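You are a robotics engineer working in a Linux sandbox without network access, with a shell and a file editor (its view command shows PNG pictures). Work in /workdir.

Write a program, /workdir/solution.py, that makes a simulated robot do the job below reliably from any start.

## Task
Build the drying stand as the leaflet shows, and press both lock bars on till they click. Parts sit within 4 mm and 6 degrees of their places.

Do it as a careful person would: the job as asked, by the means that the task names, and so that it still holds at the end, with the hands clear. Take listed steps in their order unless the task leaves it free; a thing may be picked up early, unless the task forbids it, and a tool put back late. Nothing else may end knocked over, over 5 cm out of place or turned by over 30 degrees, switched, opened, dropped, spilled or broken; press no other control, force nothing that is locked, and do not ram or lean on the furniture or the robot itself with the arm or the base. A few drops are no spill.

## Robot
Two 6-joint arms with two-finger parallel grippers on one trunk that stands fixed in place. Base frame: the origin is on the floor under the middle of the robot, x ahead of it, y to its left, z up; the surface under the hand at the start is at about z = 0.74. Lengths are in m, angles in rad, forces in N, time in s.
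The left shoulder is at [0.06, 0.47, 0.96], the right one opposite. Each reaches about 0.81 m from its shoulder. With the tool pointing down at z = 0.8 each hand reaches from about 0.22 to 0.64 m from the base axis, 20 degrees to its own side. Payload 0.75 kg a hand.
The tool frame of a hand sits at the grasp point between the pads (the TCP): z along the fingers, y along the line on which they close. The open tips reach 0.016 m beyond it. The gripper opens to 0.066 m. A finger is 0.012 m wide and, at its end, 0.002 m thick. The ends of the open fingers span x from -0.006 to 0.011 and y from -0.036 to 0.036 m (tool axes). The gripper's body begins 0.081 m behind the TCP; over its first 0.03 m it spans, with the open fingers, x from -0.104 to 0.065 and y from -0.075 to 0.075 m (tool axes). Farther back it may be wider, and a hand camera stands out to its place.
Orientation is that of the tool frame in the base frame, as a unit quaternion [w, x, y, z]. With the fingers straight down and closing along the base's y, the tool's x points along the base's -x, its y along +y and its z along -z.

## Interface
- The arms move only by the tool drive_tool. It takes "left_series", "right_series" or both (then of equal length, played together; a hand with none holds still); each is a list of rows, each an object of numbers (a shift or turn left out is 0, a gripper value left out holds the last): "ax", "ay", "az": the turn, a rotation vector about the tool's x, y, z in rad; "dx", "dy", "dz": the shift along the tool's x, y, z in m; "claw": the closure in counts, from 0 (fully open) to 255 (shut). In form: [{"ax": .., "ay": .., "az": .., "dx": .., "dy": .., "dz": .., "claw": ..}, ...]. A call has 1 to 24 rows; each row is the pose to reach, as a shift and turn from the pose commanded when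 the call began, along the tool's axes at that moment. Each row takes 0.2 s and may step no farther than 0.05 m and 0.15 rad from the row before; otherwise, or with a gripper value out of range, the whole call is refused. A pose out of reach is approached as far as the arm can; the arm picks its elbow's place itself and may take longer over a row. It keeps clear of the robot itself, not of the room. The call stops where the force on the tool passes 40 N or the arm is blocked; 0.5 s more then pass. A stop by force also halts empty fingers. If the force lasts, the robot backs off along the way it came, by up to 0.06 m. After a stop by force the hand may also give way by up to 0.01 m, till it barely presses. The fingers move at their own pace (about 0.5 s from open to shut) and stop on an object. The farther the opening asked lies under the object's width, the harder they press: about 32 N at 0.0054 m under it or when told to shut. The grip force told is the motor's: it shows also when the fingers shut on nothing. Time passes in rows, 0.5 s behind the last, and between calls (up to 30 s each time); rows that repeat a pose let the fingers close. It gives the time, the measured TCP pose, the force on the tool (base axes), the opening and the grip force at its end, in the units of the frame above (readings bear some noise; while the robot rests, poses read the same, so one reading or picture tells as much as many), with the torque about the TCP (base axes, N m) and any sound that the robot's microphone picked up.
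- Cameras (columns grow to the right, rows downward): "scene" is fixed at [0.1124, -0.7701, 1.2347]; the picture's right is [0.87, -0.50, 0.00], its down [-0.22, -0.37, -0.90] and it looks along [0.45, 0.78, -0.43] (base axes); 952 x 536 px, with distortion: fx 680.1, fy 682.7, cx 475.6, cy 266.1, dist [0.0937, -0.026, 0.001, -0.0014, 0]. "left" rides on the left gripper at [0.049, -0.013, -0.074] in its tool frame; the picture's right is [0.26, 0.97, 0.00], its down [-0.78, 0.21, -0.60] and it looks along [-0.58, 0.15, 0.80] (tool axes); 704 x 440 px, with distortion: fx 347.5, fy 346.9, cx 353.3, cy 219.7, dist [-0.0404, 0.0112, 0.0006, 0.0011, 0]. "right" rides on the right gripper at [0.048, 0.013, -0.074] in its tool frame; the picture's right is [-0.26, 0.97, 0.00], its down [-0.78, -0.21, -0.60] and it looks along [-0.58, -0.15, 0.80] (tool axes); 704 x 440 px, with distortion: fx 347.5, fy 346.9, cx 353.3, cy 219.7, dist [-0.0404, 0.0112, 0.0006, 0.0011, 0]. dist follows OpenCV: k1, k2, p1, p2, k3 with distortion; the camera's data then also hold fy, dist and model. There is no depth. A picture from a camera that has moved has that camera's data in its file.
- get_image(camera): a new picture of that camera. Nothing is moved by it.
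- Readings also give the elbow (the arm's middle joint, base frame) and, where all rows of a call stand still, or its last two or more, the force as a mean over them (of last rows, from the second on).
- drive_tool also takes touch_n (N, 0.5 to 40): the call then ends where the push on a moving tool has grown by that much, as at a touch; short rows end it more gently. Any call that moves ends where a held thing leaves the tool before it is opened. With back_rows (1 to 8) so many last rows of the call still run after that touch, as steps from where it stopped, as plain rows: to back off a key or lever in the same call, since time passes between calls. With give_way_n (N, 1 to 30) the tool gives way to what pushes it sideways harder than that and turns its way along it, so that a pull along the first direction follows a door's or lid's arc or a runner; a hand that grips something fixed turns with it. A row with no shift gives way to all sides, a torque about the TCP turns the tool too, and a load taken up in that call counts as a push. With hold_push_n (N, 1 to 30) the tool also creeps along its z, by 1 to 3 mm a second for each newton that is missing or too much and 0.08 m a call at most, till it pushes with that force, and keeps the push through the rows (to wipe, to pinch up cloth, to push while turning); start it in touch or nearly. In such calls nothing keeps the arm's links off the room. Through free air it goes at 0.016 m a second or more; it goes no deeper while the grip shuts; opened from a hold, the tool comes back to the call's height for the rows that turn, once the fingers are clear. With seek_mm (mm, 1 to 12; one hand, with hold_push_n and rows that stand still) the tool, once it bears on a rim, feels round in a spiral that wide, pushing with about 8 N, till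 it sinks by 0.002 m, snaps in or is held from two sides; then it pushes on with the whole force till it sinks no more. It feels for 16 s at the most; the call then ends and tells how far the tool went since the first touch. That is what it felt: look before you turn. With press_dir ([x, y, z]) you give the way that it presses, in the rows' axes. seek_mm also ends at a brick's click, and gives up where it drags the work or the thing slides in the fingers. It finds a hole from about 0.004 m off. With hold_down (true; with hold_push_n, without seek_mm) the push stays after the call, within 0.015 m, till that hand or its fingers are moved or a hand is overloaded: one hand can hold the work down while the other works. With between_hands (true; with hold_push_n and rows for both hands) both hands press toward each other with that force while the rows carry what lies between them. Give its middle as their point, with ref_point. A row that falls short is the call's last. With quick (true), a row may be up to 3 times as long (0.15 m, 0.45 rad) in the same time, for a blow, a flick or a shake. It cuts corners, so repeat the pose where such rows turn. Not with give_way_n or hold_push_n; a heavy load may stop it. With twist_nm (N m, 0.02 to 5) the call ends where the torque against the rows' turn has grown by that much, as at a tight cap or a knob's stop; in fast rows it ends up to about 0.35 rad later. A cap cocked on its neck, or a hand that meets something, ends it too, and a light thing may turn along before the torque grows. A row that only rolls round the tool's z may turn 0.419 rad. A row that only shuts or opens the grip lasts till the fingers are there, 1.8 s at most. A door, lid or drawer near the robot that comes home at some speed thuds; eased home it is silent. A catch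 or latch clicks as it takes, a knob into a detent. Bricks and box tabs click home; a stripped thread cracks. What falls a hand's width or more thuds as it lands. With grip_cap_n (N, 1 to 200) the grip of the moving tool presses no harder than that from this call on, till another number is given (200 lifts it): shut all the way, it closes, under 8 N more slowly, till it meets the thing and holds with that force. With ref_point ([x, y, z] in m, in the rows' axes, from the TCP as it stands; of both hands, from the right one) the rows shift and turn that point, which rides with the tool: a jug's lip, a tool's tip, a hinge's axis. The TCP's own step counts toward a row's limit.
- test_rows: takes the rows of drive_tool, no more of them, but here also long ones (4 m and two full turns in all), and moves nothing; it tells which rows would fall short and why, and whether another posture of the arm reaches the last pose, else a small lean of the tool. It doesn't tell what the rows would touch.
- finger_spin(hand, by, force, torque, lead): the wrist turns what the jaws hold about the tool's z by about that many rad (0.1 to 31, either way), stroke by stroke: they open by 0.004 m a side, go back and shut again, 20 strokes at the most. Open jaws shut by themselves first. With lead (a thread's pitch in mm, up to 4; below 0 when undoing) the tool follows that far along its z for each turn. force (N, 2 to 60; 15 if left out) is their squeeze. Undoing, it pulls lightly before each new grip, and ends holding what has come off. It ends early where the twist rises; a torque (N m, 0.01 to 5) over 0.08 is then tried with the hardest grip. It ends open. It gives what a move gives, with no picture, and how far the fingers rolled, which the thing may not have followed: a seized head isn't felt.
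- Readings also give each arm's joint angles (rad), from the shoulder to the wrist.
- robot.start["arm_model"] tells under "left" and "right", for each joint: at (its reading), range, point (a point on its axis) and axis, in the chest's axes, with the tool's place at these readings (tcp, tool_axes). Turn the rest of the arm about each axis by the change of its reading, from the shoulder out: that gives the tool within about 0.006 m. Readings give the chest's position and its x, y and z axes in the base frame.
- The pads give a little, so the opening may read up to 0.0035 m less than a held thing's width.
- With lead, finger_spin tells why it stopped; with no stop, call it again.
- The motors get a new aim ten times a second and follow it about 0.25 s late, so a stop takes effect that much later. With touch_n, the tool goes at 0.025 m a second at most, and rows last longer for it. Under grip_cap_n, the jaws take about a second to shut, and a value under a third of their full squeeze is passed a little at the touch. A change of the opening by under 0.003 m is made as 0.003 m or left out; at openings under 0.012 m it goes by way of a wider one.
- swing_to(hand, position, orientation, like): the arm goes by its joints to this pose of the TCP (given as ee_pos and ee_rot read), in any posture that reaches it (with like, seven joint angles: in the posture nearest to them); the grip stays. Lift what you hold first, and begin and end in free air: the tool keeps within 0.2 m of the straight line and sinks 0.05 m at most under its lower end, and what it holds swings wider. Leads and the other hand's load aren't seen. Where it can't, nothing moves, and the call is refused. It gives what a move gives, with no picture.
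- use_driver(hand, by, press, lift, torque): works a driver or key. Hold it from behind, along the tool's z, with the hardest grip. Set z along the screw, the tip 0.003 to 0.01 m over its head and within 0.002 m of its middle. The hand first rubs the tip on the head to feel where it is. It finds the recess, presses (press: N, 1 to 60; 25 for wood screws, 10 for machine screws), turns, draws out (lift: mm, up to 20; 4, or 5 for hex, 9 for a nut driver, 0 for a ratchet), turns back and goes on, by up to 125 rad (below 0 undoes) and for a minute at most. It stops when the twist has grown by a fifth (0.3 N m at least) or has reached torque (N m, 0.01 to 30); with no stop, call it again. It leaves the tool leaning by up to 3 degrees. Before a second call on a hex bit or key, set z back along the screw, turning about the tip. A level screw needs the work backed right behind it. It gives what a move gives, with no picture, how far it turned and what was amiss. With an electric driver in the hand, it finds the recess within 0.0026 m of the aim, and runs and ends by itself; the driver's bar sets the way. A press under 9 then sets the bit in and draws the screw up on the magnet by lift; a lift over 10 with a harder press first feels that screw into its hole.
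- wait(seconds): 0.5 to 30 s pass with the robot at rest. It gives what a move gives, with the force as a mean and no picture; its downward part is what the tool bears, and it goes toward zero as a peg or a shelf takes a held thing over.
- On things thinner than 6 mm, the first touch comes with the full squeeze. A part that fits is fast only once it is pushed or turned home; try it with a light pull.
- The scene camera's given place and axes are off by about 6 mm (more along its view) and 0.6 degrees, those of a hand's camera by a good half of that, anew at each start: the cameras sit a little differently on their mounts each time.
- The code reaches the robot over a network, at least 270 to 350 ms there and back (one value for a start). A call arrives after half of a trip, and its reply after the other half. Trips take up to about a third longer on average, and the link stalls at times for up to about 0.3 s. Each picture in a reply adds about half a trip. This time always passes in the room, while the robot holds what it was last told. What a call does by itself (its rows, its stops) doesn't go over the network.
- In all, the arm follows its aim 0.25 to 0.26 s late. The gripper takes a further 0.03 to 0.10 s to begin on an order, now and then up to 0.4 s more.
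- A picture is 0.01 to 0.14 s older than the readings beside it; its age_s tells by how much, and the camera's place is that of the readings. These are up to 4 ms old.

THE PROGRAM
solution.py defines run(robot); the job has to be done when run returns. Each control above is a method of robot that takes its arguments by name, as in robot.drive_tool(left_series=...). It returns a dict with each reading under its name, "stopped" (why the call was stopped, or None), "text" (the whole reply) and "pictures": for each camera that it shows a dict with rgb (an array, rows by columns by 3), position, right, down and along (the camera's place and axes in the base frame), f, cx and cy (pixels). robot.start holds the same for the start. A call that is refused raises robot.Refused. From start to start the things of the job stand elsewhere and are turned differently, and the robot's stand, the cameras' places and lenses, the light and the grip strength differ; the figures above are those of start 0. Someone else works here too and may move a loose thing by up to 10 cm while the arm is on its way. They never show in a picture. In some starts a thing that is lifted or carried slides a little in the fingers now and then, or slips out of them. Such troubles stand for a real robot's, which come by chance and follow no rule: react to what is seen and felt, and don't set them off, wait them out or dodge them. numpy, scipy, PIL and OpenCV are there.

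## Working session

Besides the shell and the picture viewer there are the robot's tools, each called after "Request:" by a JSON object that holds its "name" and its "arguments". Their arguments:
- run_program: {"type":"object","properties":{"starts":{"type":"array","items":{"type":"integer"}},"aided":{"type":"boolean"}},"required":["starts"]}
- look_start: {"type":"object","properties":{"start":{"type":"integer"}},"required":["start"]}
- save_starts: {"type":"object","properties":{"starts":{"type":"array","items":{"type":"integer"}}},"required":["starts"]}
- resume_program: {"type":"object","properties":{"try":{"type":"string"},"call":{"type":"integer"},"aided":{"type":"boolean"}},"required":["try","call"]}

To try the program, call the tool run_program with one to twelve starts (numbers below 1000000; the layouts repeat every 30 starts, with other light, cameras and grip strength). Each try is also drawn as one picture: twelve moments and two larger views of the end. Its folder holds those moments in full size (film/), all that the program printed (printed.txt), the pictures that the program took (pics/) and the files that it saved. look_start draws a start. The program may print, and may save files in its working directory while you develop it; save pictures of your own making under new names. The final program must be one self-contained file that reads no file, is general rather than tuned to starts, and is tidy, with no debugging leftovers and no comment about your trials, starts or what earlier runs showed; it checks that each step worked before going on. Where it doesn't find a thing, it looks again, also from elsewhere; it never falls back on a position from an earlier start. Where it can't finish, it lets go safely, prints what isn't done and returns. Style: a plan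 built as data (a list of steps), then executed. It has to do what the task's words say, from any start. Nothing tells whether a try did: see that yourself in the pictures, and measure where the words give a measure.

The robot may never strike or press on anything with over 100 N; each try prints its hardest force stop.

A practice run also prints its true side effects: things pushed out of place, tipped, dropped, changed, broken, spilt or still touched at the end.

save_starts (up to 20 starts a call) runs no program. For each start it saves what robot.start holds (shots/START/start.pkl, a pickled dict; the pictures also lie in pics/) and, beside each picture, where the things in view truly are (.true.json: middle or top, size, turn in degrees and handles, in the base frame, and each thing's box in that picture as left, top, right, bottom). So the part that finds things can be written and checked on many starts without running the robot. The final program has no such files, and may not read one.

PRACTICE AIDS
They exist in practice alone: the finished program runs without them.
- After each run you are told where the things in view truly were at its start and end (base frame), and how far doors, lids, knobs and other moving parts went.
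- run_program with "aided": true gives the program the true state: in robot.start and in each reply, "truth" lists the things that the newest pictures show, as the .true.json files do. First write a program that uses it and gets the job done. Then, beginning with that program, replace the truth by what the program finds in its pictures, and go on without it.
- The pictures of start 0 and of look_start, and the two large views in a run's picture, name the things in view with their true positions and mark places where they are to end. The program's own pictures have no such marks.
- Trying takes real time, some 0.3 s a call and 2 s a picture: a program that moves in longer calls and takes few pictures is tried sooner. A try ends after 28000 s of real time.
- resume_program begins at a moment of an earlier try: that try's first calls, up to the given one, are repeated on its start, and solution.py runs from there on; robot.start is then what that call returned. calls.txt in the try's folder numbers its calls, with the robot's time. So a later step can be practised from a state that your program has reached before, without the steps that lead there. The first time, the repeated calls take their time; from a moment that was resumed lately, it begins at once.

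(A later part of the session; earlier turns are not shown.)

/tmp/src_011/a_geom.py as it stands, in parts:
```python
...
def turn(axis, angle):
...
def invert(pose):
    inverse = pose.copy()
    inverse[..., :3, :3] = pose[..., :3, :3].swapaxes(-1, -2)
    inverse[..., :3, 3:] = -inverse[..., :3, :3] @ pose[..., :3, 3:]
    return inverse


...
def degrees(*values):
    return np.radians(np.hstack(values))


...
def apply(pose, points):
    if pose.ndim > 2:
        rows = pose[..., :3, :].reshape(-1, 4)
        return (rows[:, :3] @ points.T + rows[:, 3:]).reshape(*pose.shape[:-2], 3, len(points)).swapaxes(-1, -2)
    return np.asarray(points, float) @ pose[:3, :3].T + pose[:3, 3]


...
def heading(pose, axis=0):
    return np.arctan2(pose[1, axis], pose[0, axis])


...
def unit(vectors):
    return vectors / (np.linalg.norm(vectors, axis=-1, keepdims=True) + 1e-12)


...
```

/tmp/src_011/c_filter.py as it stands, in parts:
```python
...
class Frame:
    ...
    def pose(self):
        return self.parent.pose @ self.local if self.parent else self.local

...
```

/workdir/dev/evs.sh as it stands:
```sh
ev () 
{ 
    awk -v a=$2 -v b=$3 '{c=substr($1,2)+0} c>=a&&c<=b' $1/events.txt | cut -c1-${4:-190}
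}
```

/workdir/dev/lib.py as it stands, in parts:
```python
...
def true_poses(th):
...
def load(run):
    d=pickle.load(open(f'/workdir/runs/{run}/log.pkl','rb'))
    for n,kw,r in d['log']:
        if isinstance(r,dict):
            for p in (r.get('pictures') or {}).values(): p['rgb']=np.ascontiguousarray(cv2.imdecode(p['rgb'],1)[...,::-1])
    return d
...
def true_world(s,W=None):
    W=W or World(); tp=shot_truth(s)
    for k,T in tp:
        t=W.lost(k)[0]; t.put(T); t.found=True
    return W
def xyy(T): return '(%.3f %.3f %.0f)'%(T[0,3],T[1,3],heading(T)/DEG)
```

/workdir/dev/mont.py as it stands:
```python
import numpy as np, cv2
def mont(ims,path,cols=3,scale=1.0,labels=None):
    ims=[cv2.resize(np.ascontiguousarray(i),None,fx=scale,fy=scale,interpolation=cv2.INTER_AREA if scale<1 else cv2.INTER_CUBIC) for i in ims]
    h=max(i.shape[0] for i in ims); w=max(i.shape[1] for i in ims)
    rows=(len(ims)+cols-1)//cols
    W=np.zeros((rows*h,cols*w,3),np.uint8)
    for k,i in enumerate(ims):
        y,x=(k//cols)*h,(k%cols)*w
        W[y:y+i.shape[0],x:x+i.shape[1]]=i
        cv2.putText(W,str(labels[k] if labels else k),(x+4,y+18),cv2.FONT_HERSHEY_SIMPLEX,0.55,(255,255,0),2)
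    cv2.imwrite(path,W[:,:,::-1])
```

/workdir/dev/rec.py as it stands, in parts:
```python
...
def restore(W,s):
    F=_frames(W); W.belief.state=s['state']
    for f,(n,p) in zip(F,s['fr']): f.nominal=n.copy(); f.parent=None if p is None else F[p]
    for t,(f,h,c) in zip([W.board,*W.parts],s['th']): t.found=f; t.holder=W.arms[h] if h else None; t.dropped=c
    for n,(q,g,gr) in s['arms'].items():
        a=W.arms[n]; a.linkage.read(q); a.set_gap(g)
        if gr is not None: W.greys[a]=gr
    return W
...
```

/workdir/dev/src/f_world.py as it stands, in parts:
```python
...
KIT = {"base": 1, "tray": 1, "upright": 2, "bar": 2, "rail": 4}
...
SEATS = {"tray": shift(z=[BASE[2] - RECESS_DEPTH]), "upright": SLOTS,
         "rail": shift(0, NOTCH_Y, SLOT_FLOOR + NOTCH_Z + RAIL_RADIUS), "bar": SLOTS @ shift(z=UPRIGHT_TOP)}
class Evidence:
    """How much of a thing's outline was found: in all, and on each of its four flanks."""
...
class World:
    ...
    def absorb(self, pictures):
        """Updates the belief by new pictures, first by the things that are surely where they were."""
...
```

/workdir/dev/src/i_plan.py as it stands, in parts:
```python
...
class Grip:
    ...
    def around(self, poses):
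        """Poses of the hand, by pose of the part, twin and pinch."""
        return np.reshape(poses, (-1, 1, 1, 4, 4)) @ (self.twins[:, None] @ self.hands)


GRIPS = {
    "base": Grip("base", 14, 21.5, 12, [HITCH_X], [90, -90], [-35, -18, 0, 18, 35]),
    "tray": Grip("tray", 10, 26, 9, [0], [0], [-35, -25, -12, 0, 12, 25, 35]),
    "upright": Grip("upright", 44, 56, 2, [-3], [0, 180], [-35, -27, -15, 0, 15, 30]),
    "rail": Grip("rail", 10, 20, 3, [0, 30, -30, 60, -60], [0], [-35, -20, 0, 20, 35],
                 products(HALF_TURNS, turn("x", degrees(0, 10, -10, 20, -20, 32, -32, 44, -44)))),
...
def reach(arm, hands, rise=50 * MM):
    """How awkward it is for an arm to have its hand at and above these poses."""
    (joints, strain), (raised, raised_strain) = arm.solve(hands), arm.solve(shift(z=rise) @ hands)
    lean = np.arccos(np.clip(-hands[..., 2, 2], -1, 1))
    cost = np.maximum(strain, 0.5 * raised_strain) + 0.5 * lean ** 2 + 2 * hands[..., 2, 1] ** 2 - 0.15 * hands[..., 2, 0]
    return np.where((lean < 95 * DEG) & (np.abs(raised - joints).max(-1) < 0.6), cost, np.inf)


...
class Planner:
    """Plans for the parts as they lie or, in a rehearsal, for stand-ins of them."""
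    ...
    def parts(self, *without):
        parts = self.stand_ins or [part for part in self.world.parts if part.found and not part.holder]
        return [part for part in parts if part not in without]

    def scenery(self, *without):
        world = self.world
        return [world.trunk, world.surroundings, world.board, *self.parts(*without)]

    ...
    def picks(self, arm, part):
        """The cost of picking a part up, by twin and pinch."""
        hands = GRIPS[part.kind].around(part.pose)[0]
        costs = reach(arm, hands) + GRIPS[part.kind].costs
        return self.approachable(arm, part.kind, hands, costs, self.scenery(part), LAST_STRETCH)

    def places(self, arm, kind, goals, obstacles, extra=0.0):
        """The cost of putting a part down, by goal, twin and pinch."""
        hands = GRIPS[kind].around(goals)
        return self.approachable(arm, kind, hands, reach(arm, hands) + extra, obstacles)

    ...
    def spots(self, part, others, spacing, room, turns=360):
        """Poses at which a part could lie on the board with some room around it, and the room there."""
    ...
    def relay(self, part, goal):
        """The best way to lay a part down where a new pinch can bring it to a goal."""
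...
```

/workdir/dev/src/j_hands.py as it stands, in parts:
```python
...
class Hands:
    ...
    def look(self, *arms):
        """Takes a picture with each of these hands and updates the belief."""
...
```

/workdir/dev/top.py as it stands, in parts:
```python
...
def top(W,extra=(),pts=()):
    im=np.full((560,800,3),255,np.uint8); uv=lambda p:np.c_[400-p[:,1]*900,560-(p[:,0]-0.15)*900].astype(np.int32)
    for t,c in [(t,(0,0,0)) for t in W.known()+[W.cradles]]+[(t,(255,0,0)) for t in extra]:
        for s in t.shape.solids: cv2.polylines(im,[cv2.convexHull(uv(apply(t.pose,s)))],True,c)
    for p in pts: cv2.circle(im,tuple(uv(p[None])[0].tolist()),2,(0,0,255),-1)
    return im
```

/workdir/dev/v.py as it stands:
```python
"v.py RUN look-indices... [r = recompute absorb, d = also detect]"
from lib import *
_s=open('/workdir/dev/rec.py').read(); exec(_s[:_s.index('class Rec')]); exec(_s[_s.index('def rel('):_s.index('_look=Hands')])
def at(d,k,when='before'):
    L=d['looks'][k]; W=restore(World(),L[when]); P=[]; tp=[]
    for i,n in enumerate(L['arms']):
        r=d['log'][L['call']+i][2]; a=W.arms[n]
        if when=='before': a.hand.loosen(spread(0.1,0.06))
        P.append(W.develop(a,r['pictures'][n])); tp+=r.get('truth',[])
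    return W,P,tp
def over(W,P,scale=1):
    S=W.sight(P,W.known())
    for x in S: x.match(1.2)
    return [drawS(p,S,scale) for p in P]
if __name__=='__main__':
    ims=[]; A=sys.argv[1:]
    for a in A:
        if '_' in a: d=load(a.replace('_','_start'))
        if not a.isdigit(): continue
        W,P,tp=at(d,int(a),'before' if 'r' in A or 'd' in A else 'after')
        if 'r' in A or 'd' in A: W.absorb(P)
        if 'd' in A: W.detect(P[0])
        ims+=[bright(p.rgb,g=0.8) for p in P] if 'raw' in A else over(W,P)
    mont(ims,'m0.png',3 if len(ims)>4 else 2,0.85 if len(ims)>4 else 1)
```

View /workdir/dev/m0.png

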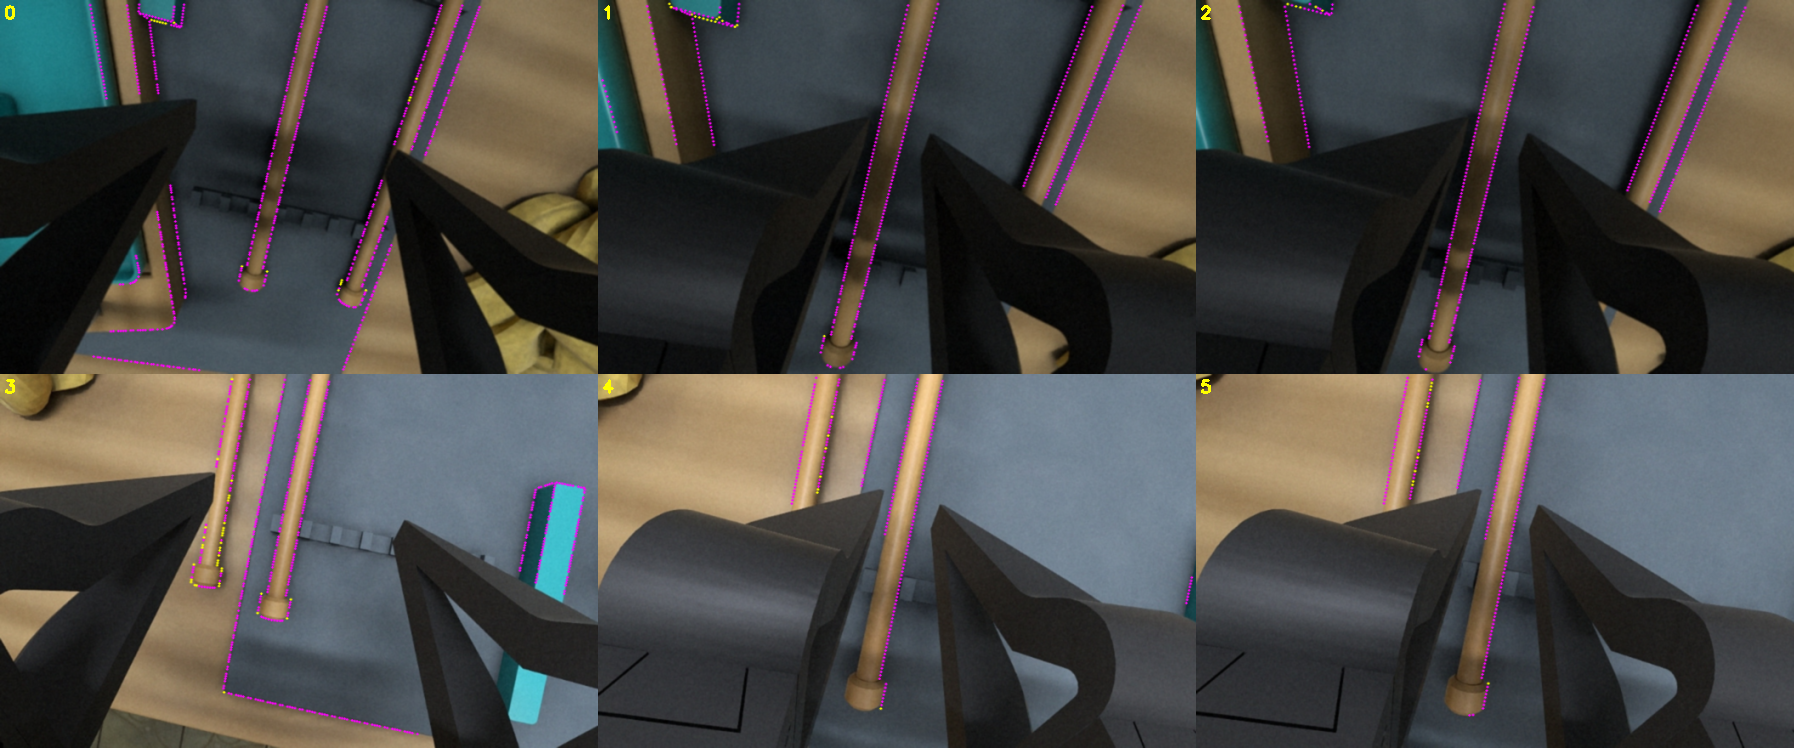

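```bash
cd /workdir/dev; cat lib.py top.py | head -90; cat > why.py <<'E'
from v import *
d=load(sys.argv[1].replace('_','_start')); kind=sys.argv[2]
W=restore(World(),d['end']); P=Planner(W)
loose=[p for p in W.parts if p.kind==kind and not p.parent]
taken=[p for p in W.parts if p.kind==kind and p.parent]
goals=[g for g in W.base.pose@SEATS[kind] if all(np.linalg.norm((g-p.pose)[:3,3])>0.01 for p in taken)]
print('base',W.base.pose[:3,3].round(3),np.degrees(heading(W.base.pose)),'board',W.board.pose[:3,3].round(3))
print([ (p.pose[:3,3].round(3),(invert(W.board.pose)@p.pose)[:3,3].round(4),np.degrees(heading(p.pose)).round()) for p in loose],[g[:3,3].round(3) for g in goals])
np.set_printoptions(linewidth=200,precision=1,suppress=True)
for a in P.arms:
    g=GRIPS[kind]
    print(a.name,'pick reach',reach(a,g.around(loose[0].pose)[0]).min(),'pick',P.picks(a,loose[0]).min(0))
    print(a.name,'place reach',reach(a,g.around(goals[0])).min(),'place',P.places(a,kind,goals[0],P.scenery(*loose))[0].min(0))
m=P.relay(loose[0],goals[0]); print(m.cost,m.arm and m.arm.name)
print('spots',len(P.spots(loose[0],P.parts(loose[0]),0.025,0.012,180)[0]))
E
python why.py 012_46 rail; python why.py 012_43 bar
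```

```text
import glob, os, sys, pickle, json, time
os.environ.setdefault('OPENBLAS_NUM_THREADS','1')
for _f in sorted(glob.glob(os.path.dirname(os.path.abspath(__file__))+'/src/[a-x]_*.py')): exec(compile(open(_f).read(),_f,'exec'))
from mont import mont
np.set_printoptions(suppress=True,linewidth=200,precision=4)
def camT(p):
    u,s,vt=np.linalg.svd(np.array([p['right'],p['down'],p['along']]).T); T=shift(*p['position']); T[:3,:3]=u@vt; return T
KIND={'bamboo stand base':'base','drip tray':'tray','stand upright':'upright','bamboo rail':'rail','lock bar':'bar','stand parts board':'board'}
def true_poses(th):
    out={}
    for t in th:
        k=KIND.get(t['name'])
        if not k: continue
        T=shift(*t['centre'])@turn('z',t['yaw']*DEG)
        if k=='upright': T=shift(*t['centre'])@turn('y',np.pi/2)@shift(z=-0.0815)
        elif k=='board': T=shift(*t['centre'][:2],0.746)
        elif k!='rail': T=T@shift(z=-t['size'][2]/2)
        out[(k,tuple(t['centre']))]=(k,T)
    return list(out.values())
def drawS(pic,S,scale=1):
    im=cv2.resize(np.clip(pic.rgb,0,255).astype(np.uint8),None,fx=scale,fy=scale,interpolation=cv2.INTER_CUBIC)
    for s in S:
        if s.picture is not pic or not len(s): continue
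        u,n,_=s.lay_out(); f=getattr(s,'found',np.zeros(len(u)))
        for a,b in zip((u+0.5)*scale-0.5,f):
            if abs(a).max()<5000: cv2.circle(im,(int(a[0]*8),int(a[1]*8)),7,(255,0,255) if b>0.5 else (255,255,0),-1,cv2.LINE_AA,3)
    return im
def wire(im,pic,frames,scale=1,col=(0,255,0)):
    for f in frames:
        u,z=pic.project(apply(f.pose,f.shape.probes))
        for a in ((u+0.5)*scale-0.5)[(z>0.01)&pic.holds(u,0)]: cv2.circle(im,(int(a[0]*8),int(a[1]*8)),8,col,-1,cv2.LINE_AA,3)
    return im
def bright(rgb,scale=1,g=0.6): return cv2.resize(np.clip(255*(np.asarray(rgb)/255.)**g,0,255).astype(np.uint8),None,fx=scale,fy=scale,interpolation=cv2.INTER_CUBIC)
def q_of(r,h): return np.delete(np.array(r[h+'_joint angles']),2)
def shot_truth(s):
    th={}
    for f in glob.glob(f'/workdir/shots/{s}/pics/*.true.json'):
        j=json.load(open(f)); j=j if isinstance(j,list) else j.get('things',j)
        for t in j: th[(t['name'],tuple(t['centre']))]=t
    return true_poses(th.values())
def errs(W,tp):
    out=[]
    for t in [W.board]+W.parts:
        if not t.found: out.append(t.kind[:3]+' --'); continue
        c=apply(t.pose,t.shape.middle); e=[np.linalg.norm(apply(T,t.shape.middle)-c) for k,T in tp if k==t.kind]
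        out.append('%s %.0f/%.2f'%(t.kind[:3],1e3*min(e or [0]),getattr(t,'note',[0])[0]))
    return ' '.join(out)
def load(run):
    d=pickle.load(open(f'/workdir/runs/{run}/log.pkl','rb'))
    for n,kw,r in d['log']:
        if isinstance(r,dict):
            for p in (r.get('pictures') or {}).values(): p['rgb']=np.ascontiguousarray(cv2.imdecode(p['rgb'],1)[...,::-1])
    return d
S9=[0,5,6,7,10,11,13,16,17,24,27,29]
def true_world(s,W=None):
    W=W or World(); tp=shot_truth(s)
    for k,T in tp:
        t=W.lost(k)[0]; t.put(T); t.found=True
    return W
def xyy(T): return '(%.3f %.3f %.0f)'%(T[0,3],T[1,3],heading(T)/DEG)
from lib import *
def top(W,extra=(),pts=()):
    im=np.full((560,800,3),255,np.uint8); uv=lambda p:np.c_[400-p[:,1]*900,560-(p[:,0]-0.15)*900].astype(np.int32)
    for t,c in [(t,(0,0,0)) for t in W.known()+[W.cradles]]+[(t,(255,0,0)) for t in extra]:
        for s in t.shape.solids: cv2.polylines(im,[cv2.convexHull(uv(apply(t.pose,s)))],True,c)
    for p in pts: cv2.circle(im,tuple(uv(p[None])[0].tolist()),2,(0,0,255),-1)
    return im
base [ 0.458 -0.137  0.746] 148.8119046190336 board [ 0.472 -0.097  0.746]
[(array([0.467, 0.192, 0.744]), array([-0.0022,  0.2886, -0.0017]), np.float64(1.0))] [array([ 0.483, -0.095,  0.901])]
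left pick reach -0.0017129831655817462 pick [inf inf inf inf inf inf inf inf inf inf inf inf inf inf inf inf inf inf inf inf inf inf inf inf inf]
left place reach 0.3099296224463178 place [1.5 inf inf inf 1.8 3.1 inf inf 5.2 0.5 0.7 2.  inf inf inf inf inf inf 1.9 0.3 0.5 1.1 inf inf inf]
right pick reach inf pick [inf inf inf inf inf inf inf inf inf inf inf inf inf inf inf inf inf inf inf inf inf inf inf inf inf]
right place reach 0.24464965927251686 place [0.5 0.4 0.4 0.3 0.3 0.5 0.4 0.3 0.3 0.3 0.5 0.4 0.4 0.3 0.3 0.6 0.5 0.3 0.2 0.3 0.5 0.3 0.3 0.4 0.4]
inf None
spots 150
base [0.486 0.123 0.746] 15.226560206041203 board [0.456 0.066 0.746]
[(array([0.348, 0.179, 0.746]), array([-0.1054,  0.1158,  0.0003]), np.float64(92.0))] [array([0.389, 0.097, 0.91 ])]
left pick reach -0.004046971415988171 pick [inf inf inf inf inf inf inf inf inf inf inf inf inf inf inf inf inf inf inf inf inf]
left place reach -0.004673298460306223 place [ 0.4  0.2  0.1  0.2 -0.   0.   0.2  0.4  0.2  0.1  0.1 -0.   0.   0.2  0.4  0.2  0.1  0.1  0.   0.   0.2]
right pick reach inf pick [inf inf inf inf inf inf inf inf inf inf inf inf inf inf inf inf inf inf inf inf inf]
right place reach 1.8663601329113324 place [inf inf inf inf inf inf inf inf inf inf inf inf inf 1.9 3.  inf inf inf inf inf inf]
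inf None
spots 1092
```

```bash
cd /workdir/dev; cat > tops.py <<'E'
from top import *
ims=[]
for s in map(int,sys.argv[1:]):
    W=true_world(s); im=top(W)
    for sy in (0.47,-0.47):
        for r in (0.52,0.565): cv2.circle(im,(int(400-sy*900),int(560-(0.06-0.15)*900)),int(r*900),(0,160,0),1)
    cv2.putText(im,str(s),(700,60),0,1.5,(255,0,0),3); ims.append(im[20:540,30:770])
mont(ims,'m0.png',4,0.62)
E
python tops.py 1 5 6 13 18 25 26 29 0 10 12 16
```

```text
(no output)
```

View /workdir/dev/m0.png

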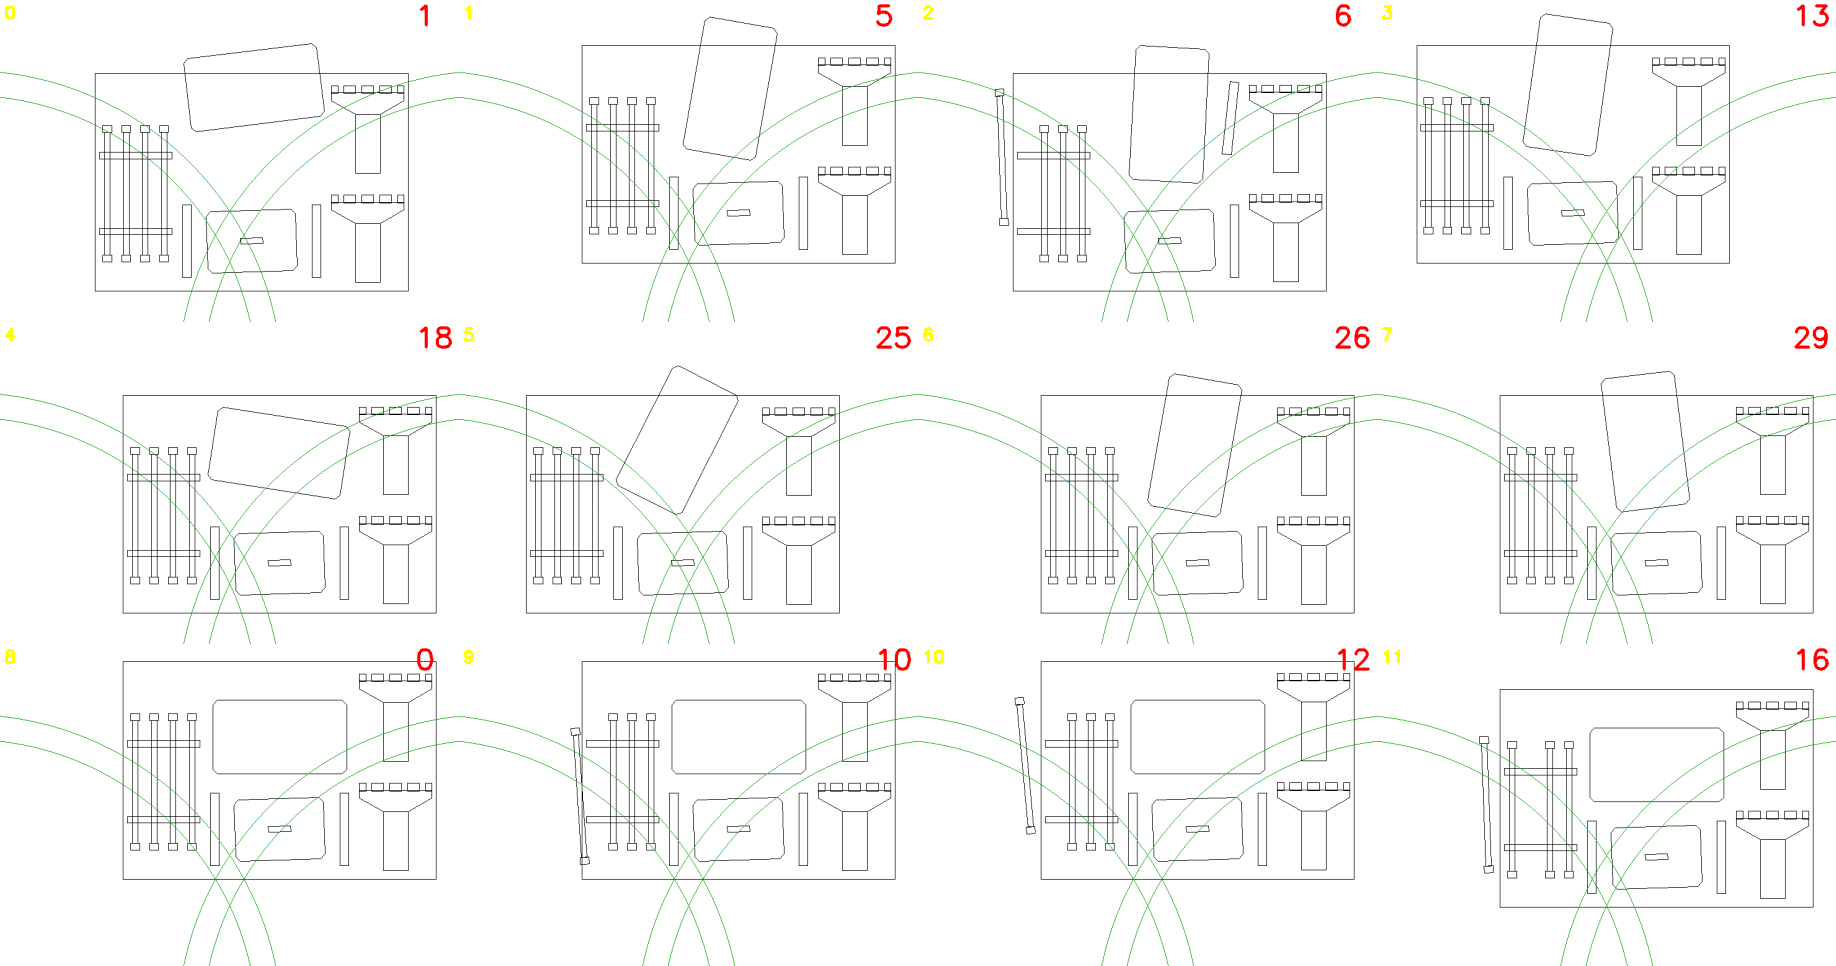

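```bash
cd /workdir/dev; cat > tw.py <<'E'
from v import *
from top import top
d=load(sys.argv[1].replace('_','_start')); ims=[]
for k in map(int,sys.argv[2:]):
    W=restore(World(),d['looks'][k]['after']); im=top(W); print(k,xyy(W.base.pose))
    for sy in (0.47,-0.47):
        for r in (0.52,0.565): cv2.circle(im,(int(400-sy*900),int(560-(0.06-0.15)*900)),int(r*900),(0,160,0),1)
    ims.append(im[20:540,30:770])
mont(ims,'m0.png',3,0.6)
E
python tw.py 012_43 14 17 20 23 26 29; . ./evs.sh; cd ../runs; ev 012_start43 56 131 150 | grep 'glide\|STOP' | head -40
```

```text
14 (0.583 0.078 -7)
17 (0.411 0.068 4)
20 (0.473 0.084 13)
23 (0.463 0.095 20)
26 (0.542 0.059 55)
29 (0.491 0.120 17)
c62 L16 t183     glide err [0.5 0.2 0. ] F [ 2. -1. -1.] gap 22.0 
c64 L17 t186     glide err [ 0.7 -0.1  0.7] F [ 8. -5. -1.] gap 22.0 
c65 L17 t187     glide err [1.2 0.2 2. ] F [-7.  5. -1.] gap 17.8 
c66 L17 t188     glide err [0.3 0.5 0. ] F [ 8. -5. -1.] gap 17.8 
c72 L17 t203     glide err [-0.4 -0.3  1.5] F [ 3. -3. -1.] gap 23.3 
c77 L19 t244     glide err [-0.6 -0.3  0.7] F [-8.  3. -0.] gap 21.1 
c79 L20 t246     glide err [0. 0. 1.] F [ 9. -4. -2.] gap 21.1 
c80 L20 t248     glide err [1.  0.6 3.5] F [-10.   4.   1.] gap 18.0 
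c81 L20 t249     glide err [0.4 1.  0.5] F [-8.  3.  0.] gap 18.0 
c86 L20 t260     glide err [-1.9 -0.5 -1.6] F [ 4. -1. -1.] gap 23.3 
c91 L22 t300     glide err [ 0.8  0.1 -0.7] F [ 8. -4. -1.] gap 21.1 
c93 L23 t302     glide err [ 0.1  0.4 -0.6] F [12. -5. -2.] gap 21.1 
c94 L23 t304     glide err [0.4 0.7 2.1] F [ 8. -2. -1.] gap 18.0 
c95 L23 t305     glide err [-0.2  1.1  2. ] F [ 9. -3. -2.] gap 18.0 
c100 L23 t314     glide err [-0.  -0.7  0.2] F [-1. -0. -2.] gap 23.3 
c106 L25 t352     glide err [ 0.6  0.5 -0.3] F [ 1. -2. -2.] gap 21.1 
c108 L26 t354     glide err [ 0.3 -0.2  0.4] F [1. 0. 0.] gap 21.1 
c109 L26 t356     glide err [-0.3  1.  -1.1] F [ 1. -1. -2.] gap 18.0 
c115 L26 t369     glide err [ 0.2  0.7 -0.7] F [-3.  4. -2.] gap 23.3 
c120 L28 t412     glide err [ 1.8 -0.9  3.7] F [-6.  8.  1.] gap 22.0 
c122 L29 t414     glide err [-0.9 -0.4 -0.7] F [ 6. -8. -2.] gap 22.0 
c123 L29 t416     glide err [-0.2  0.3 -1.3] F [-5.  6. -2.] gap 17.8 
c129 L29 t429     glide err [-1.3  1.4 -0.2] F [-3.  1. -2.] gap 23.3 
```

View /workdir/dev/m0.png

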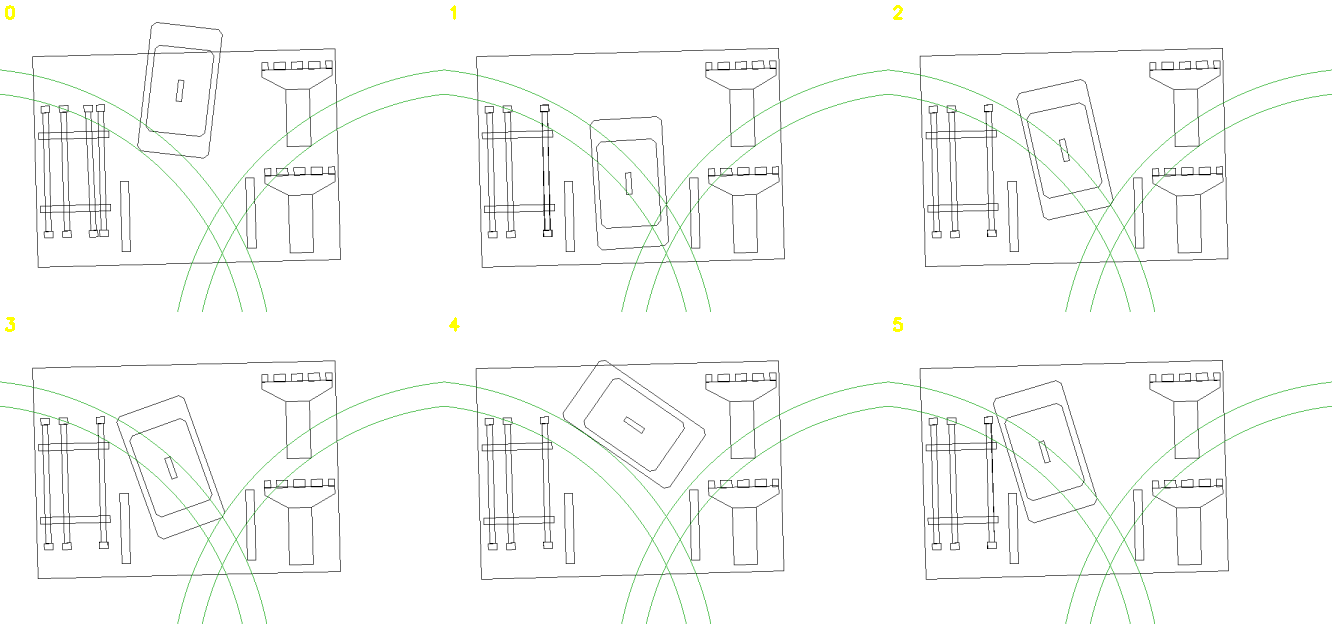

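```bash
cd /workdir/dev; cat > drift.py <<'E'
"errors of believed parts in the board's axes against truth; prints changes"
from v import *
def light(run): return pickle.load(open(f'/workdir/runs/{run}/log.pkl','rb'))
for f in sorted(glob.glob(f'/workdir/runs/{sys.argv[1]}*/log.pkl')):
    run=f.split('/')[-2]; d=light(run); W=World(); last={}; out=[]; TB=None
    for k,L in enumerate(d['looks']):
        restore(W,L['after']); tp=true_poses(sum((d['log'][L['call']+i][2].get('truth',[]) for i in range(len(L['arms']))),[]))
        TB=next((T for kk,T in tp if kk=='board'),TB)
        if TB is None or k<6: continue
        if abs(TB[0,0])<0.7: TB=TB@turn('z',np.pi/2)
        if TB[0,0]<0: TB=TB@turn('z',np.pi)
        for i,p in enumerate(W.parts):
            ts=[apply(invert(TB)@T,p.shape.middle) for kk,T in tp if kk==p.kind]
            if not p.found or p.holder or len(ts)<KIT[p.kind]: 
                if p.holder: last.pop(i,None)
                continue
            c=apply(invert(W.board.pose)@p.pose,p.shape.middle); e=min((c-t for t in ts),key=np.linalg.norm)*1e3
            if np.linalg.norm(e)>float(sys.argv[2]) and np.linalg.norm(e-last.get(i,0))>2.5: out.append('L%d %s%d%s%s'%(k,p.kind[:3],i,'*' if p.parent else '',e.round().astype(int))); last[i]=e
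            elif i in last and np.linalg.norm(e)<2: out.append('L%d %s%d ok'%(k,p.kind[:3],i)); del last[i]
    print(run,'; '.join(out))
E
python drift.py 012 3.5; cat src/d_vision.py
```

```text
012_start30 L34 upr3*[ 4  0 -4]; L38 upr2[8 0 0]; L43 upr2*[ 3  1 -3]; L46 rai6[ -9  -4 -19]; L47 rai6[-2  8 -3]; L48 rai6[-2  3  0]; L78 rai9[-3  1  2]; L80 rai7[-3  2  1]
012_start31 L6 bar5[ 48 103   0]; L15 upr2[-2 -3  0]; L16 bas0[ 1 -4  0]; L16 upr3[-2 -3  1]; L16 bar4[ 0 -4  0]; L18 bas0 ok; L18 bar5 ok; L20 bar4 ok; L24 upr3[ 7 -3  0]; L29 rai9[-2 13 -7]; L30 upr3*[ 4  0 -4]; L30 rai9 ok; L36 upr2*[ 3 -2 -4]
012_start33 L20 upr3*[ 3  0 -3]; L24 upr2[8 0 0]; L30 upr2*[ 3  0 -4]
012_start37 L9 rai7[ -4  -4 -22]; L10 rai6[ 1 -6  6]; L17 rai6 ok; L17 rai7[ -4  -1 -24]; L20 upr3*[ 3 -1 -4]; L26 upr2*[ 3 -2 -4]; L34 rai7 ok
012_start40 L6 rai7[ 1  7 -3]; L7 rai7 ok; L30 upr2*[ 4  0 -3]; L34 upr3[7 0 0]; L40 upr3*[ 3  0 -3]; L49 rai6[-2  5 -2]; L59 rai9[-3  2  1]
012_start41 L6 bas0[  5 -10  -1]; L6 tra1[  5 -14   0]; L6 upr2[ 7 -9 -2]; L6 upr3[  8 -12  -1]; L6 bar4[  3 -14   1]; L6 bar5[  7 -13   0]; L6 rai6[  2 -13   2]; L6 rai7[  2 -13   0]; L7 rai7[  1 -12   2]; L7 rai8[  2 -12   2]; L7 rai9[  1 -12   2]; L13 bas0[ 4 -8 -1]; L13 tra1*[ 5 -8 -1]; L13 upr3[  5 -10  -1]; L13 bar4[  2 -11   1]; L13 rai6[  2 -10   2]; L13 rai7[ 1 -9  2]; L13 rai8[  1 -10   2]; L13 rai9[ 1 -9  2]; L14 bar5[  6 -10   0]; L17 upr2[  5 -10   1]; L18 upr3[  2 -10   0]; L20 tra1*[ 2 -7 -1]; L20 bar5[ 3 -9  0]; L21 bar4[ 1 -8  1]; L23 bas0[ 2 -6  0]; L23 upr3*[ 6 -6 -4]; L23 rai6[ 1 -7  2]; L24 rai7[ 1 -6  2]; L24 rai8[ 1 -7  2]; L24 rai9[ 0 -6  2]; L27 tra1*[ 1 -5  0]; L27 bar5[ 1 -7  0]; L28 bar4[ 1 -6  1]; L29 upr2*[ 4 -5 -4]; L30 upr3*[ 5 -2 -4]; L30 bar5[ 1 -4  0]; L31 upr2*[ 4 -2 -4]; L35 rai7[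  1  13 -10]; L36 bas0 ok; L40 tra1 ok; L41 rai7[-1 -2  3]; L41 rai8*[ 3 -3  0]; L51 bar4 ok; L58 bar5 ok; L60 rai8 ok; L69 upr3*[ 4  0 -4]
012_start43 L6 rai9[1 1 4]; L14 rai8[  0 -13  -6]; L15 rai8 ok; L33 upr2[ 5 -6  0]; L38 bas0[ 2 -4  0]; L41 tra1*[ 2 -4  0]; L44 upr2*[ 5 -2 -3]; L46 tra1 ok; L47 bas0 ok; L49 upr3[4 4 0]; L55 upr3*[ 3 -1 -4]; L61 rai9[  0 -29 -23]; L62 rai9[  9  19 -33]; L64 rai7[-10  -2   5]; L67 rai9[-6  6  0]; L68 rai7[-6 -1  6]; L68 rai9[-9 -2  5]; L71 rai7 ok; L71 rai9 ok; L75 rai9[1 5 2]; L76 rai9[ 0 -3  7]; L78 rai9[0 0 4]; L83 upr2*[ 3  0 -4]
012_start46 L25 rai6[ 17  -6 -19]; L30 rai6[  3  -5 -13]; L33 upr2*[ 3  0 -4]; L33 rai6[  3  -4 -10]; L37 upr3[2 4 0]; L40 rai6 ok; L43 upr3*[ 3  0 -4]; L49 rai8[3 3 5]; L50 rai8[ 1 -4 10]; L51 rai8[ 1 -2  5]; L52 rai8[ 2 -4  8]; L56 rai8[ 1 -1  8]; L59 rai8 ok; L61 rai9[  6 -18  -3]; L64 rai9[  9 -16  -4]
012_start50 L21 upr3*[ 3  0 -3]; L25 upr2[3 4 0]; L26 rai8[2 5 3]; L27 rai8[ 1 10  2]; L31 upr2*[ 3  0 -4]; L32 rai8[-1 -1  4]
012_start57 L8 rai7[ -4 -10 -17]; L8 rai9[ -3 -14 -18]; L9 rai9[ 1 -7  7]; L10 rai9 ok; L12 rai7 ok; L19 upr2*[ 3  0 -4]; L25 upr3*[ 4 -1 -4]; L69 upr2 ok
# --------------------------------------------------------------------------
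# Pictures, and matching outlines to them
# --------------------------------------------------------------------------

COLOUR_AXES = np.array([[0.4, 0.4, 0.2], [1.2, -1.2, 0.0], [0.5, 0.5, -1.0]], np.float32)
BOARD_TINT = np.array([0.86, 1.0, 1.11])


class Picture:
    """A picture with its lens, its camera's frame and how well each pixel fits each colour."""

    def __init__(self, data, camera):
        self.camera = camera
        self.focal = np.array([data["f"], data.get("fy", data["f"])])
        self.centre = np.array([data["cx"], data["cy"]])
        self.dist = np.array(data.get("dist", np.zeros(5)), float)
        self.rgb = cv2.GaussianBlur(np.asarray(data["rgb"], np.float32), (0, 0), 0.7)
        self.size = np.array(self.rgb.shape[1::-1])
        self.colours = {}

    def classify(self, grey):
        """Colour maps, balanced by the colour that the board has in this picture."""
        balanced = self.rgb * (80 * BOARD_TINT / grey).astype(np.float32)
        red, green, blue = cv2.split(balanced)
        high, low = np.maximum(np.maximum(red, green), blue), np.minimum(np.minimum(red, green), blue)
        teal = step(((green - red) / (green + 15) - np.interp(green, [90, 170], [0.27, 0.14]).astype(np.float32)) / 0.025)
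        warmth = (red - blue) / (high + 15)
        neutral = step((0.14 - (high - low) / (high + 1)) / 0.02)
        self.colours = {
            "teal": teal,
            "wood": step((warmth - 0.22) / 0.04) * step(((red - green) / (red + 15) - 0.06) / 0.02),
            "white": neutral * step((low - 105) / 8),
            "shaded white": neutral * (0.65 * step((low - 52) / 5) + 0.35 * step((low - 105) / 8)),
            "grey": step((-0.06 - warmth) / 0.025) * (1 - teal) * step((high - 45) / 5) * step((140 - high) / 8),
            "dark": step((52 - high) / 5) * step((16 - high + low) / 3),
        }

    def likeness(self, thing):
        """The colour map that best tells a thing from what is around it."""
        if thing.parent and thing.shape is SHAPES["upright"]:
            return self.colours["shaded white"]
        if thing.parent or thing.shape is not SHAPES["rail"]:
            return self.colours[thing.shape.colour]
        distance = np.linalg.norm(thing.pose[:3, 3] - self.camera.pose[:3, 3])
        width = int(1.3 ** np.ceil(np.log(5 * RAIL_RADIUS * self.focal[0] / distance) / np.log(1.3)))
        if width not in self.colours:
            self.colours[width] = self.colours["wood"] * (0.25 + 0.75 * ridges(self.rgb[..., 0].copy(), width))
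        return self.colours[width]

    def project(self, points):
        """Pixels of world points, and their depths."""
        seen = apply(invert(self.camera.pose), points)
        depth = seen[..., 2]
        x, y = np.moveaxis(seen[..., :2] / np.maximum(depth, 1e-3)[..., None], -1, 0)
        k1, k2, p1, p2, k3 = self.dist
        square = np.minimum(x * x + y * y, 2.0)
        radial = 1 + square * (k1 + square * (k2 + square * k3))
        bent = np.stack([x * radial + 2 * p1 * x * y + p2 * (square + 2 * x * x),
                         y * radial + p1 * (square + 2 * y * y) + 2 * p2 * x * y], -1)
        return bent * self.focal + self.centre, depth

    def slopes(self, points):
        """Pixels of world points, and how they change as the points shift."""
        pixels, depth = self.project(points[:, None] + np.r_[np.zeros((1, 3)), np.eye(3) * 1e-5])
        return pixels[:, 0], (pixels[:, 1:] - pixels[:, :1]).transpose(0, 2, 1) / 1e-5, depth[:, 0]

    def holds(self, pixels, border=4):
        return ((pixels > border) & (pixels < self.size - 1 - border)).all(-1)


def sample(image, pixels):
    """Interpolated values at a two-dimensional array of pixels; zero outside."""
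    return cv2.remap(image, np.clip(pixels, -9, 9999).astype(np.float32), None, cv2.INTER_LINEAR)


def ridges(light, width):
    """How clearly each pixel is part of a bright strip that is under this wide."""
    rise = cv2.morphologyEx(light, cv2.MORPH_TOPHAT, np.ones((width | 1,) * 2, np.uint8))
    return np.clip(rise / (light + 10) / 0.15, 0, 1)


def hidden(points, eye, things):
    """Which points have a solid between them and the eye."""
    blocked = np.zeros(len(points), bool)
    for thing in things:
        shape, into = thing.shape, invert(thing.pose)
        starts, end = apply(into, points), apply(into, eye)
        passes = np.linalg.norm(np.cross(unit(starts - end), shape.middle - end), axis=1)
        near = ~blocked & (passes < shape.radius + shape.margin)
        if not near.any():
            continue
        normals, offsets = shape.planes[..., :3], shape.planes[..., 3] - shape.margin + 0.3 * MM
        first = np.tensordot(starts[near], normals, (1, 2)) + offsets
        rate = normals @ end + offsets - first
        share = -first / np.where(np.abs(rate) < 1e-9, 1e-9, rate)
        enter = np.where(rate <= -1e-9, share, 0).max(-1)
        leave = np.where(rate > -1e-9, share, 1).min(-1)
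        blocked[near] = (np.maximum(enter, 0) < np.minimum(leave, 1)).any(-1)
    return blocked


class Sighting:
    """The edges of one thing that one picture should show."""

    def __init__(self, picture, thing, solids, border=4, spacing=4.0):
        self.picture, self.thing, self.colour = picture, thing, picture.likeness(thing)
        pose, eye = thing.pose, picture.camera.pose[:3, 3]
        point, tangent, within, beyond, shade, ends, rank = thing.shape.outline(apply(invert(pose), eye))
        pixels, slopes, depth = picture.slopes(apply(pose, point))
        slopes = slopes @ pose[:3, :3]
        run = np.einsum("nij,nj->ni", slopes, tangent)
        across = np.einsum("ni,nij->nj", unit(run[:, ::-1] * [1, -1]), slopes)
        width_in, width_out = np.abs(dot(across, within)), np.abs(dot(across, beyond))
        keep = (depth > 10 * MM) & picture.holds(pixels, border)
        keep &= rank * spacing < np.linalg.norm(run, axis=1) * SAMPLE_STEP
        keep &= np.maximum(width_in, width_out) > 3.0
        others = [solid for solid in solids if solid is not thing] + ([] if thing.shape.margin else [thing])
        keep[keep] = ~hidden(apply(pose, point[keep]), eye, others)
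        # A face seen edge-on merges with its neighbour's edge.
        sliver = np.where(beyond.any(1), np.minimum(width_in, width_out), np.inf) <= 3.0
        swap = (sliver & (width_out > width_in))[:, None]
        self.points, self.tangents = point[keep], tangent[keep]
        self.within = np.where(swap, beyond, within)[keep]
        self.ends = (ends | sliver)[keep]
        self.brighter = np.where(sliver, 0, shade @ pose[2, :3])[keep]
        self.trust = np.where(sliver, 1 / (1 + 0.3 * np.minimum(width_in, width_out) ** 2), 1)[keep]
        self.found = np.zeros(len(self.points))

    def __len__(self):
        return len(self.points)

    def lay_out(self):
        """Pixels, outward normals and pixel motion for a twist in the thing's axes."""
        pose = self.thing.pose
        pixels, slopes, _ = self.picture.slopes(apply(pose, self.points))
        slopes = slopes @ pose[:3, :3]
        normals = unit(np.einsum("nij,nj->ni", slopes, self.tangents)[:, ::-1] * [1, -1])
        normals *= -np.sign(np.einsum("ni,nij,nj->n", normals, slopes, self.within))[:, None]
        return pixels, normals, np.concatenate([slopes, np.cross(self.points[:, None], slopes)], -1)

    def match(self, width):
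        """Looks across each edge sample, about a width of pixels far, for the edge.
        Gives the information matrix and vector for the thing's twist."""
        pixels, normals, motion = self.lay_out()
        reach = int(np.ceil(2.5 * width)) + 3
        offsets = np.arange(-reach, reach + 1.0)
        line = pixels[:, None] + offsets[None, :, None] * normals[:, None]
        side = (normals[:, ::-1] * [1.3, -1.3])[:, None]
        rgb = sum(sample(self.picture.rgb, line + k * side) for k in (-1, 0, 1)) / 3
        colour = sample(self.colour, line)
        change = (rgb[:, 2:] - rgb[:, :-2]) @ COLOUR_AXES.T
        strength = np.linalg.norm(change, axis=-1)
        before, middle, after = strength[:, :-2], strength[:, 1:-1], strength[:, 2:]
        peak = (middle >= before) & (middle > after) & self.picture.holds(line[:, 2:-2], 2)
        place = offsets[2:-2] + np.clip(0.5 * (after - before) / (2 * middle - before - after + 1e-6), -0.5, 0.5)
        contrast = middle / (rgb[:, 2:-2].mean(-1) + 30)
        inside, outside = colour[:, :-4], colour[:, 4:]
        darkens = change[:, 1:-1, 0] * self.brighter[:, None] < 0.25 * middle
        fits = np.where(self.ends[:, None], (0.15 + 0.85 * inside) * (1 - 0.7 * outside),
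                        (0.15 + 0.85 * np.maximum(inside, outside)) * np.where(darkens, 1, 0.1))
        quality = peak * fits * contrast ** 3 / (contrast ** 3 + 0.1 ** 3)
        score = quality * np.exp(-0.5 * (place / width) ** 2)
        rows = np.arange(len(self))
        best = (score * np.sqrt(contrast)).argmax(1)
        miss, score = place[rows, best], score[rows, best]
        self.found = score / (score + 0.12)
        weight = self.found * self.trust * np.minimum(contrast[rows, best] / 0.2, 1) / max(width, 1.2) ** 2
        # The last column lets a bright or dark outline swell as a whole.
        slope = np.c_[np.einsum("ni,nij->nj", normals, motion), np.where(self.ends, 1, np.sign(self.brighter.round(1)))]
        matrix, vector = slope.T @ (slope * weight[:, None]), slope.T @ (weight * miss)
        swell = matrix[:6, 6] / (matrix[6, 6] + 1 / 0.35 ** 2)
        matrix, vector = matrix[:6, :6] - np.outer(swell, matrix[6, :6]), vector[:6] - swell * vector[6]
        # Errors that all samples share do not average out.
        damping = 1 / (1 + weight.sum() / 60)
        return matrix * damping, vector * damping


def search(belief, sightings, rows, rng):
    """Moves the belief, along what the given rows leave open, to where the
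    colours within and beyond the outlines agree best with the pictures."""
    covariance = rows @ belief.cov @ rows.T + 1e-12 * np.eye(len(rows))
    modes = belief.cov @ rows.T @ np.linalg.inv(np.linalg.cholesky(covariance)).T
    layers = []
    for sighting in sightings:
        pixels, normals, motion = (array[sighting.ends] for array in sighting.lay_out())
        if len(pixels) > 5:
            pick = slice(None, None, 1 + len(pixels) // 90)
            moves = motion[pick] @ sighting.thing.rows(sighting.picture.camera) @ modes
            layers.append((sighting.colour, pixels[pick], normals[pick], moves))
    if not layers:
        return
    moves = np.concatenate([layer[3].reshape(-1, len(rows)) for layer in layers])
    best, scatter = np.zeros(len(rows)), np.eye(len(rows)) * 1.5
    for count in [1500] + [400] * 7:
        width = np.sqrt(dot(moves @ scatter, moves).mean())
        if width < 2.0:
            break
        tries = rng.multivariate_normal(best, scatter, count, method="cholesky")
        tries[0] = best
        score = -0.5 * dot(tries, tries)
        for colour, pixels, normals, motion in layers:
            moved = pixels + np.tensordot(tries, motion, (1, 2))
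            for gap in (2.0, np.clip(0.5 * width, 3.0, 9.0)):
                within, beyond = sample(colour, moved - gap * normals), sample(colour, moved + gap * normals)
                score += 0.5 * (within * (1.2 - beyond) - 0.2 * beyond).sum(1)
        elite = tries[np.argsort(-score)[:25]]
        best, scatter = elite[0], np.cov(elite.T) * 1.2 + 1e-9 * np.eye(len(rows))
    seen = np.linalg.inv(np.eye(len(rows)) + moves.T @ moves / len(moves) * 10)
    belief.mean = belief.mean + modes @ best
    belief.cov = belief.cov - modes @ (np.eye(len(rows)) - seen) @ modes.T


def refine(belief, prior, sightings, widths):
    """Iterated Kalman update from a prior (mean, covariance) by the edges."""
    mean, covariance = prior
    posterior = covariance
    for width in widths:
        matrix, vector = np.zeros_like(covariance), np.zeros_like(mean)
        for sighting in sightings:
            part, pull = sighting.match(width)
            rows = sighting.thing.rows(sighting.picture.camera)
            matrix += rows.T @ part @ rows
            vector += rows.T @ pull
        posterior = np.linalg.solve(np.eye(len(mean)) + covariance @ matrix, covariance)
        belief.mean = mean + posterior @ (vector + matrix @ (belief.mean - mean))
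    belief.cov = (posterior + posterior.T) / 2
```

```bash
cd /workdir/dev; cat > rc.py <<'E'
"rc.py RUN look...: replay absorb, printing reconsider details"
from v import *
import v
_al=World.align
def al(W,P,th):
    S=_al(W,P,th)
    if len(th)==1:
        p=th[0]; e=Evidence(S,p); eye=P[0].camera.pose[:3,3]-apply(p.pose,p.shape.middle)
        print('  ',p.kind,W.parts.index(p) if p in W.parts else '','share %.2f'%e.share,e.shares.round(2),e.counts,'sure' if e.sure else 'likely' if e.likely else '',(apply(invert(W.board.pose)@p.pose,p.shape.middle)*1e3).round(),'elev %.0f dist %.2f'%(np.degrees(np.arcsin(unit(eye)[2])),np.linalg.norm(eye)))
    return S
World.align=al
ims=[]
for a in sys.argv[1:]:
    if '_' in a: d=load(a.replace('_','_start')); continue
    W,P,tp=at(d,int(a)); print('look',a); W.absorb(P); ims+=over(W,P)
mont(ims,'m0.png',3 if len(ims)>4 else 2,0.85 if len(ims)>4 else 1)
E
python rc.py 012_57 68 69 012_46 61 012_41 6 012_37 9
```

```text
look 68
look 69
   upright 2 share 0.52 [0.46 0.75 0.   0.56] [48. 10.  0.  8.] likely [ 60. 100.  84.] elev 54 dist 0.36
   upright 2 share 0.59 [0.54 0.76 0.   0.6 ] [40. 12.  0.  8.] sure [59. 99. 85.] elev 54 dist 0.36
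look 61
   rail 9 share 0.57 [0.   0.46 0.6  0.57] [ 0.  5. 28. 31.] likely [-11. 305.   4.] elev 46 dist 0.39
   rail 9 share 0.75 [0.   0.26 0.84 0.76] [ 0.  5. 26. 29.] sure [ -4. 287.  -1.] elev 49 dist 0.38
look 6
look 9
   rail 6 share 0.60 [0.88 0.   0.36 0.8 ] [ 9.  0. 59. 60.] sure [-20. 156.  12.] elev 39 dist 0.26
   rail 7 share 0.49 [0.86 0.   0.11 0.79] [ 9.  0. 60. 65.]  [-20. 190.  11.] elev 36 dist 0.28
   rail 7 share 0.49 [0.77 0.   0.25 0.7 ] [ 9.  0. 62. 63.] likely [-21. 197.   7.] elev 36 dist 0.29
   rail 7 share 0.64 [0.86 0.   0.43 0.81] [ 9.  0. 63. 65.] sure [-23. 220. -11.] elev 36 dist 0.32
   rail 8 share 0.42 [0.87 0.   0.16 0.81] [ 9.  0. 63. 30.]  [-20. 224.  11.] elev 32 dist 0.31
   rail 8 share 0.49 [0.87 0.   0.31 0.78] [ 9.  0. 63. 28.] likely [-21. 230.  10.] elev 32 dist 0.31
   rail 8 share 0.55 [0.87 0.   0.4  0.78] [ 9.  0. 60. 28.] likely [-23. 253.  -6.] elev 32 dist 0.34
   rail 8 share 0.50 [0.87 0.   0.3  0.82] [ 9.  0. 62. 28.] likely [-21. 230.  10.] elev 32 dist 0.31
```

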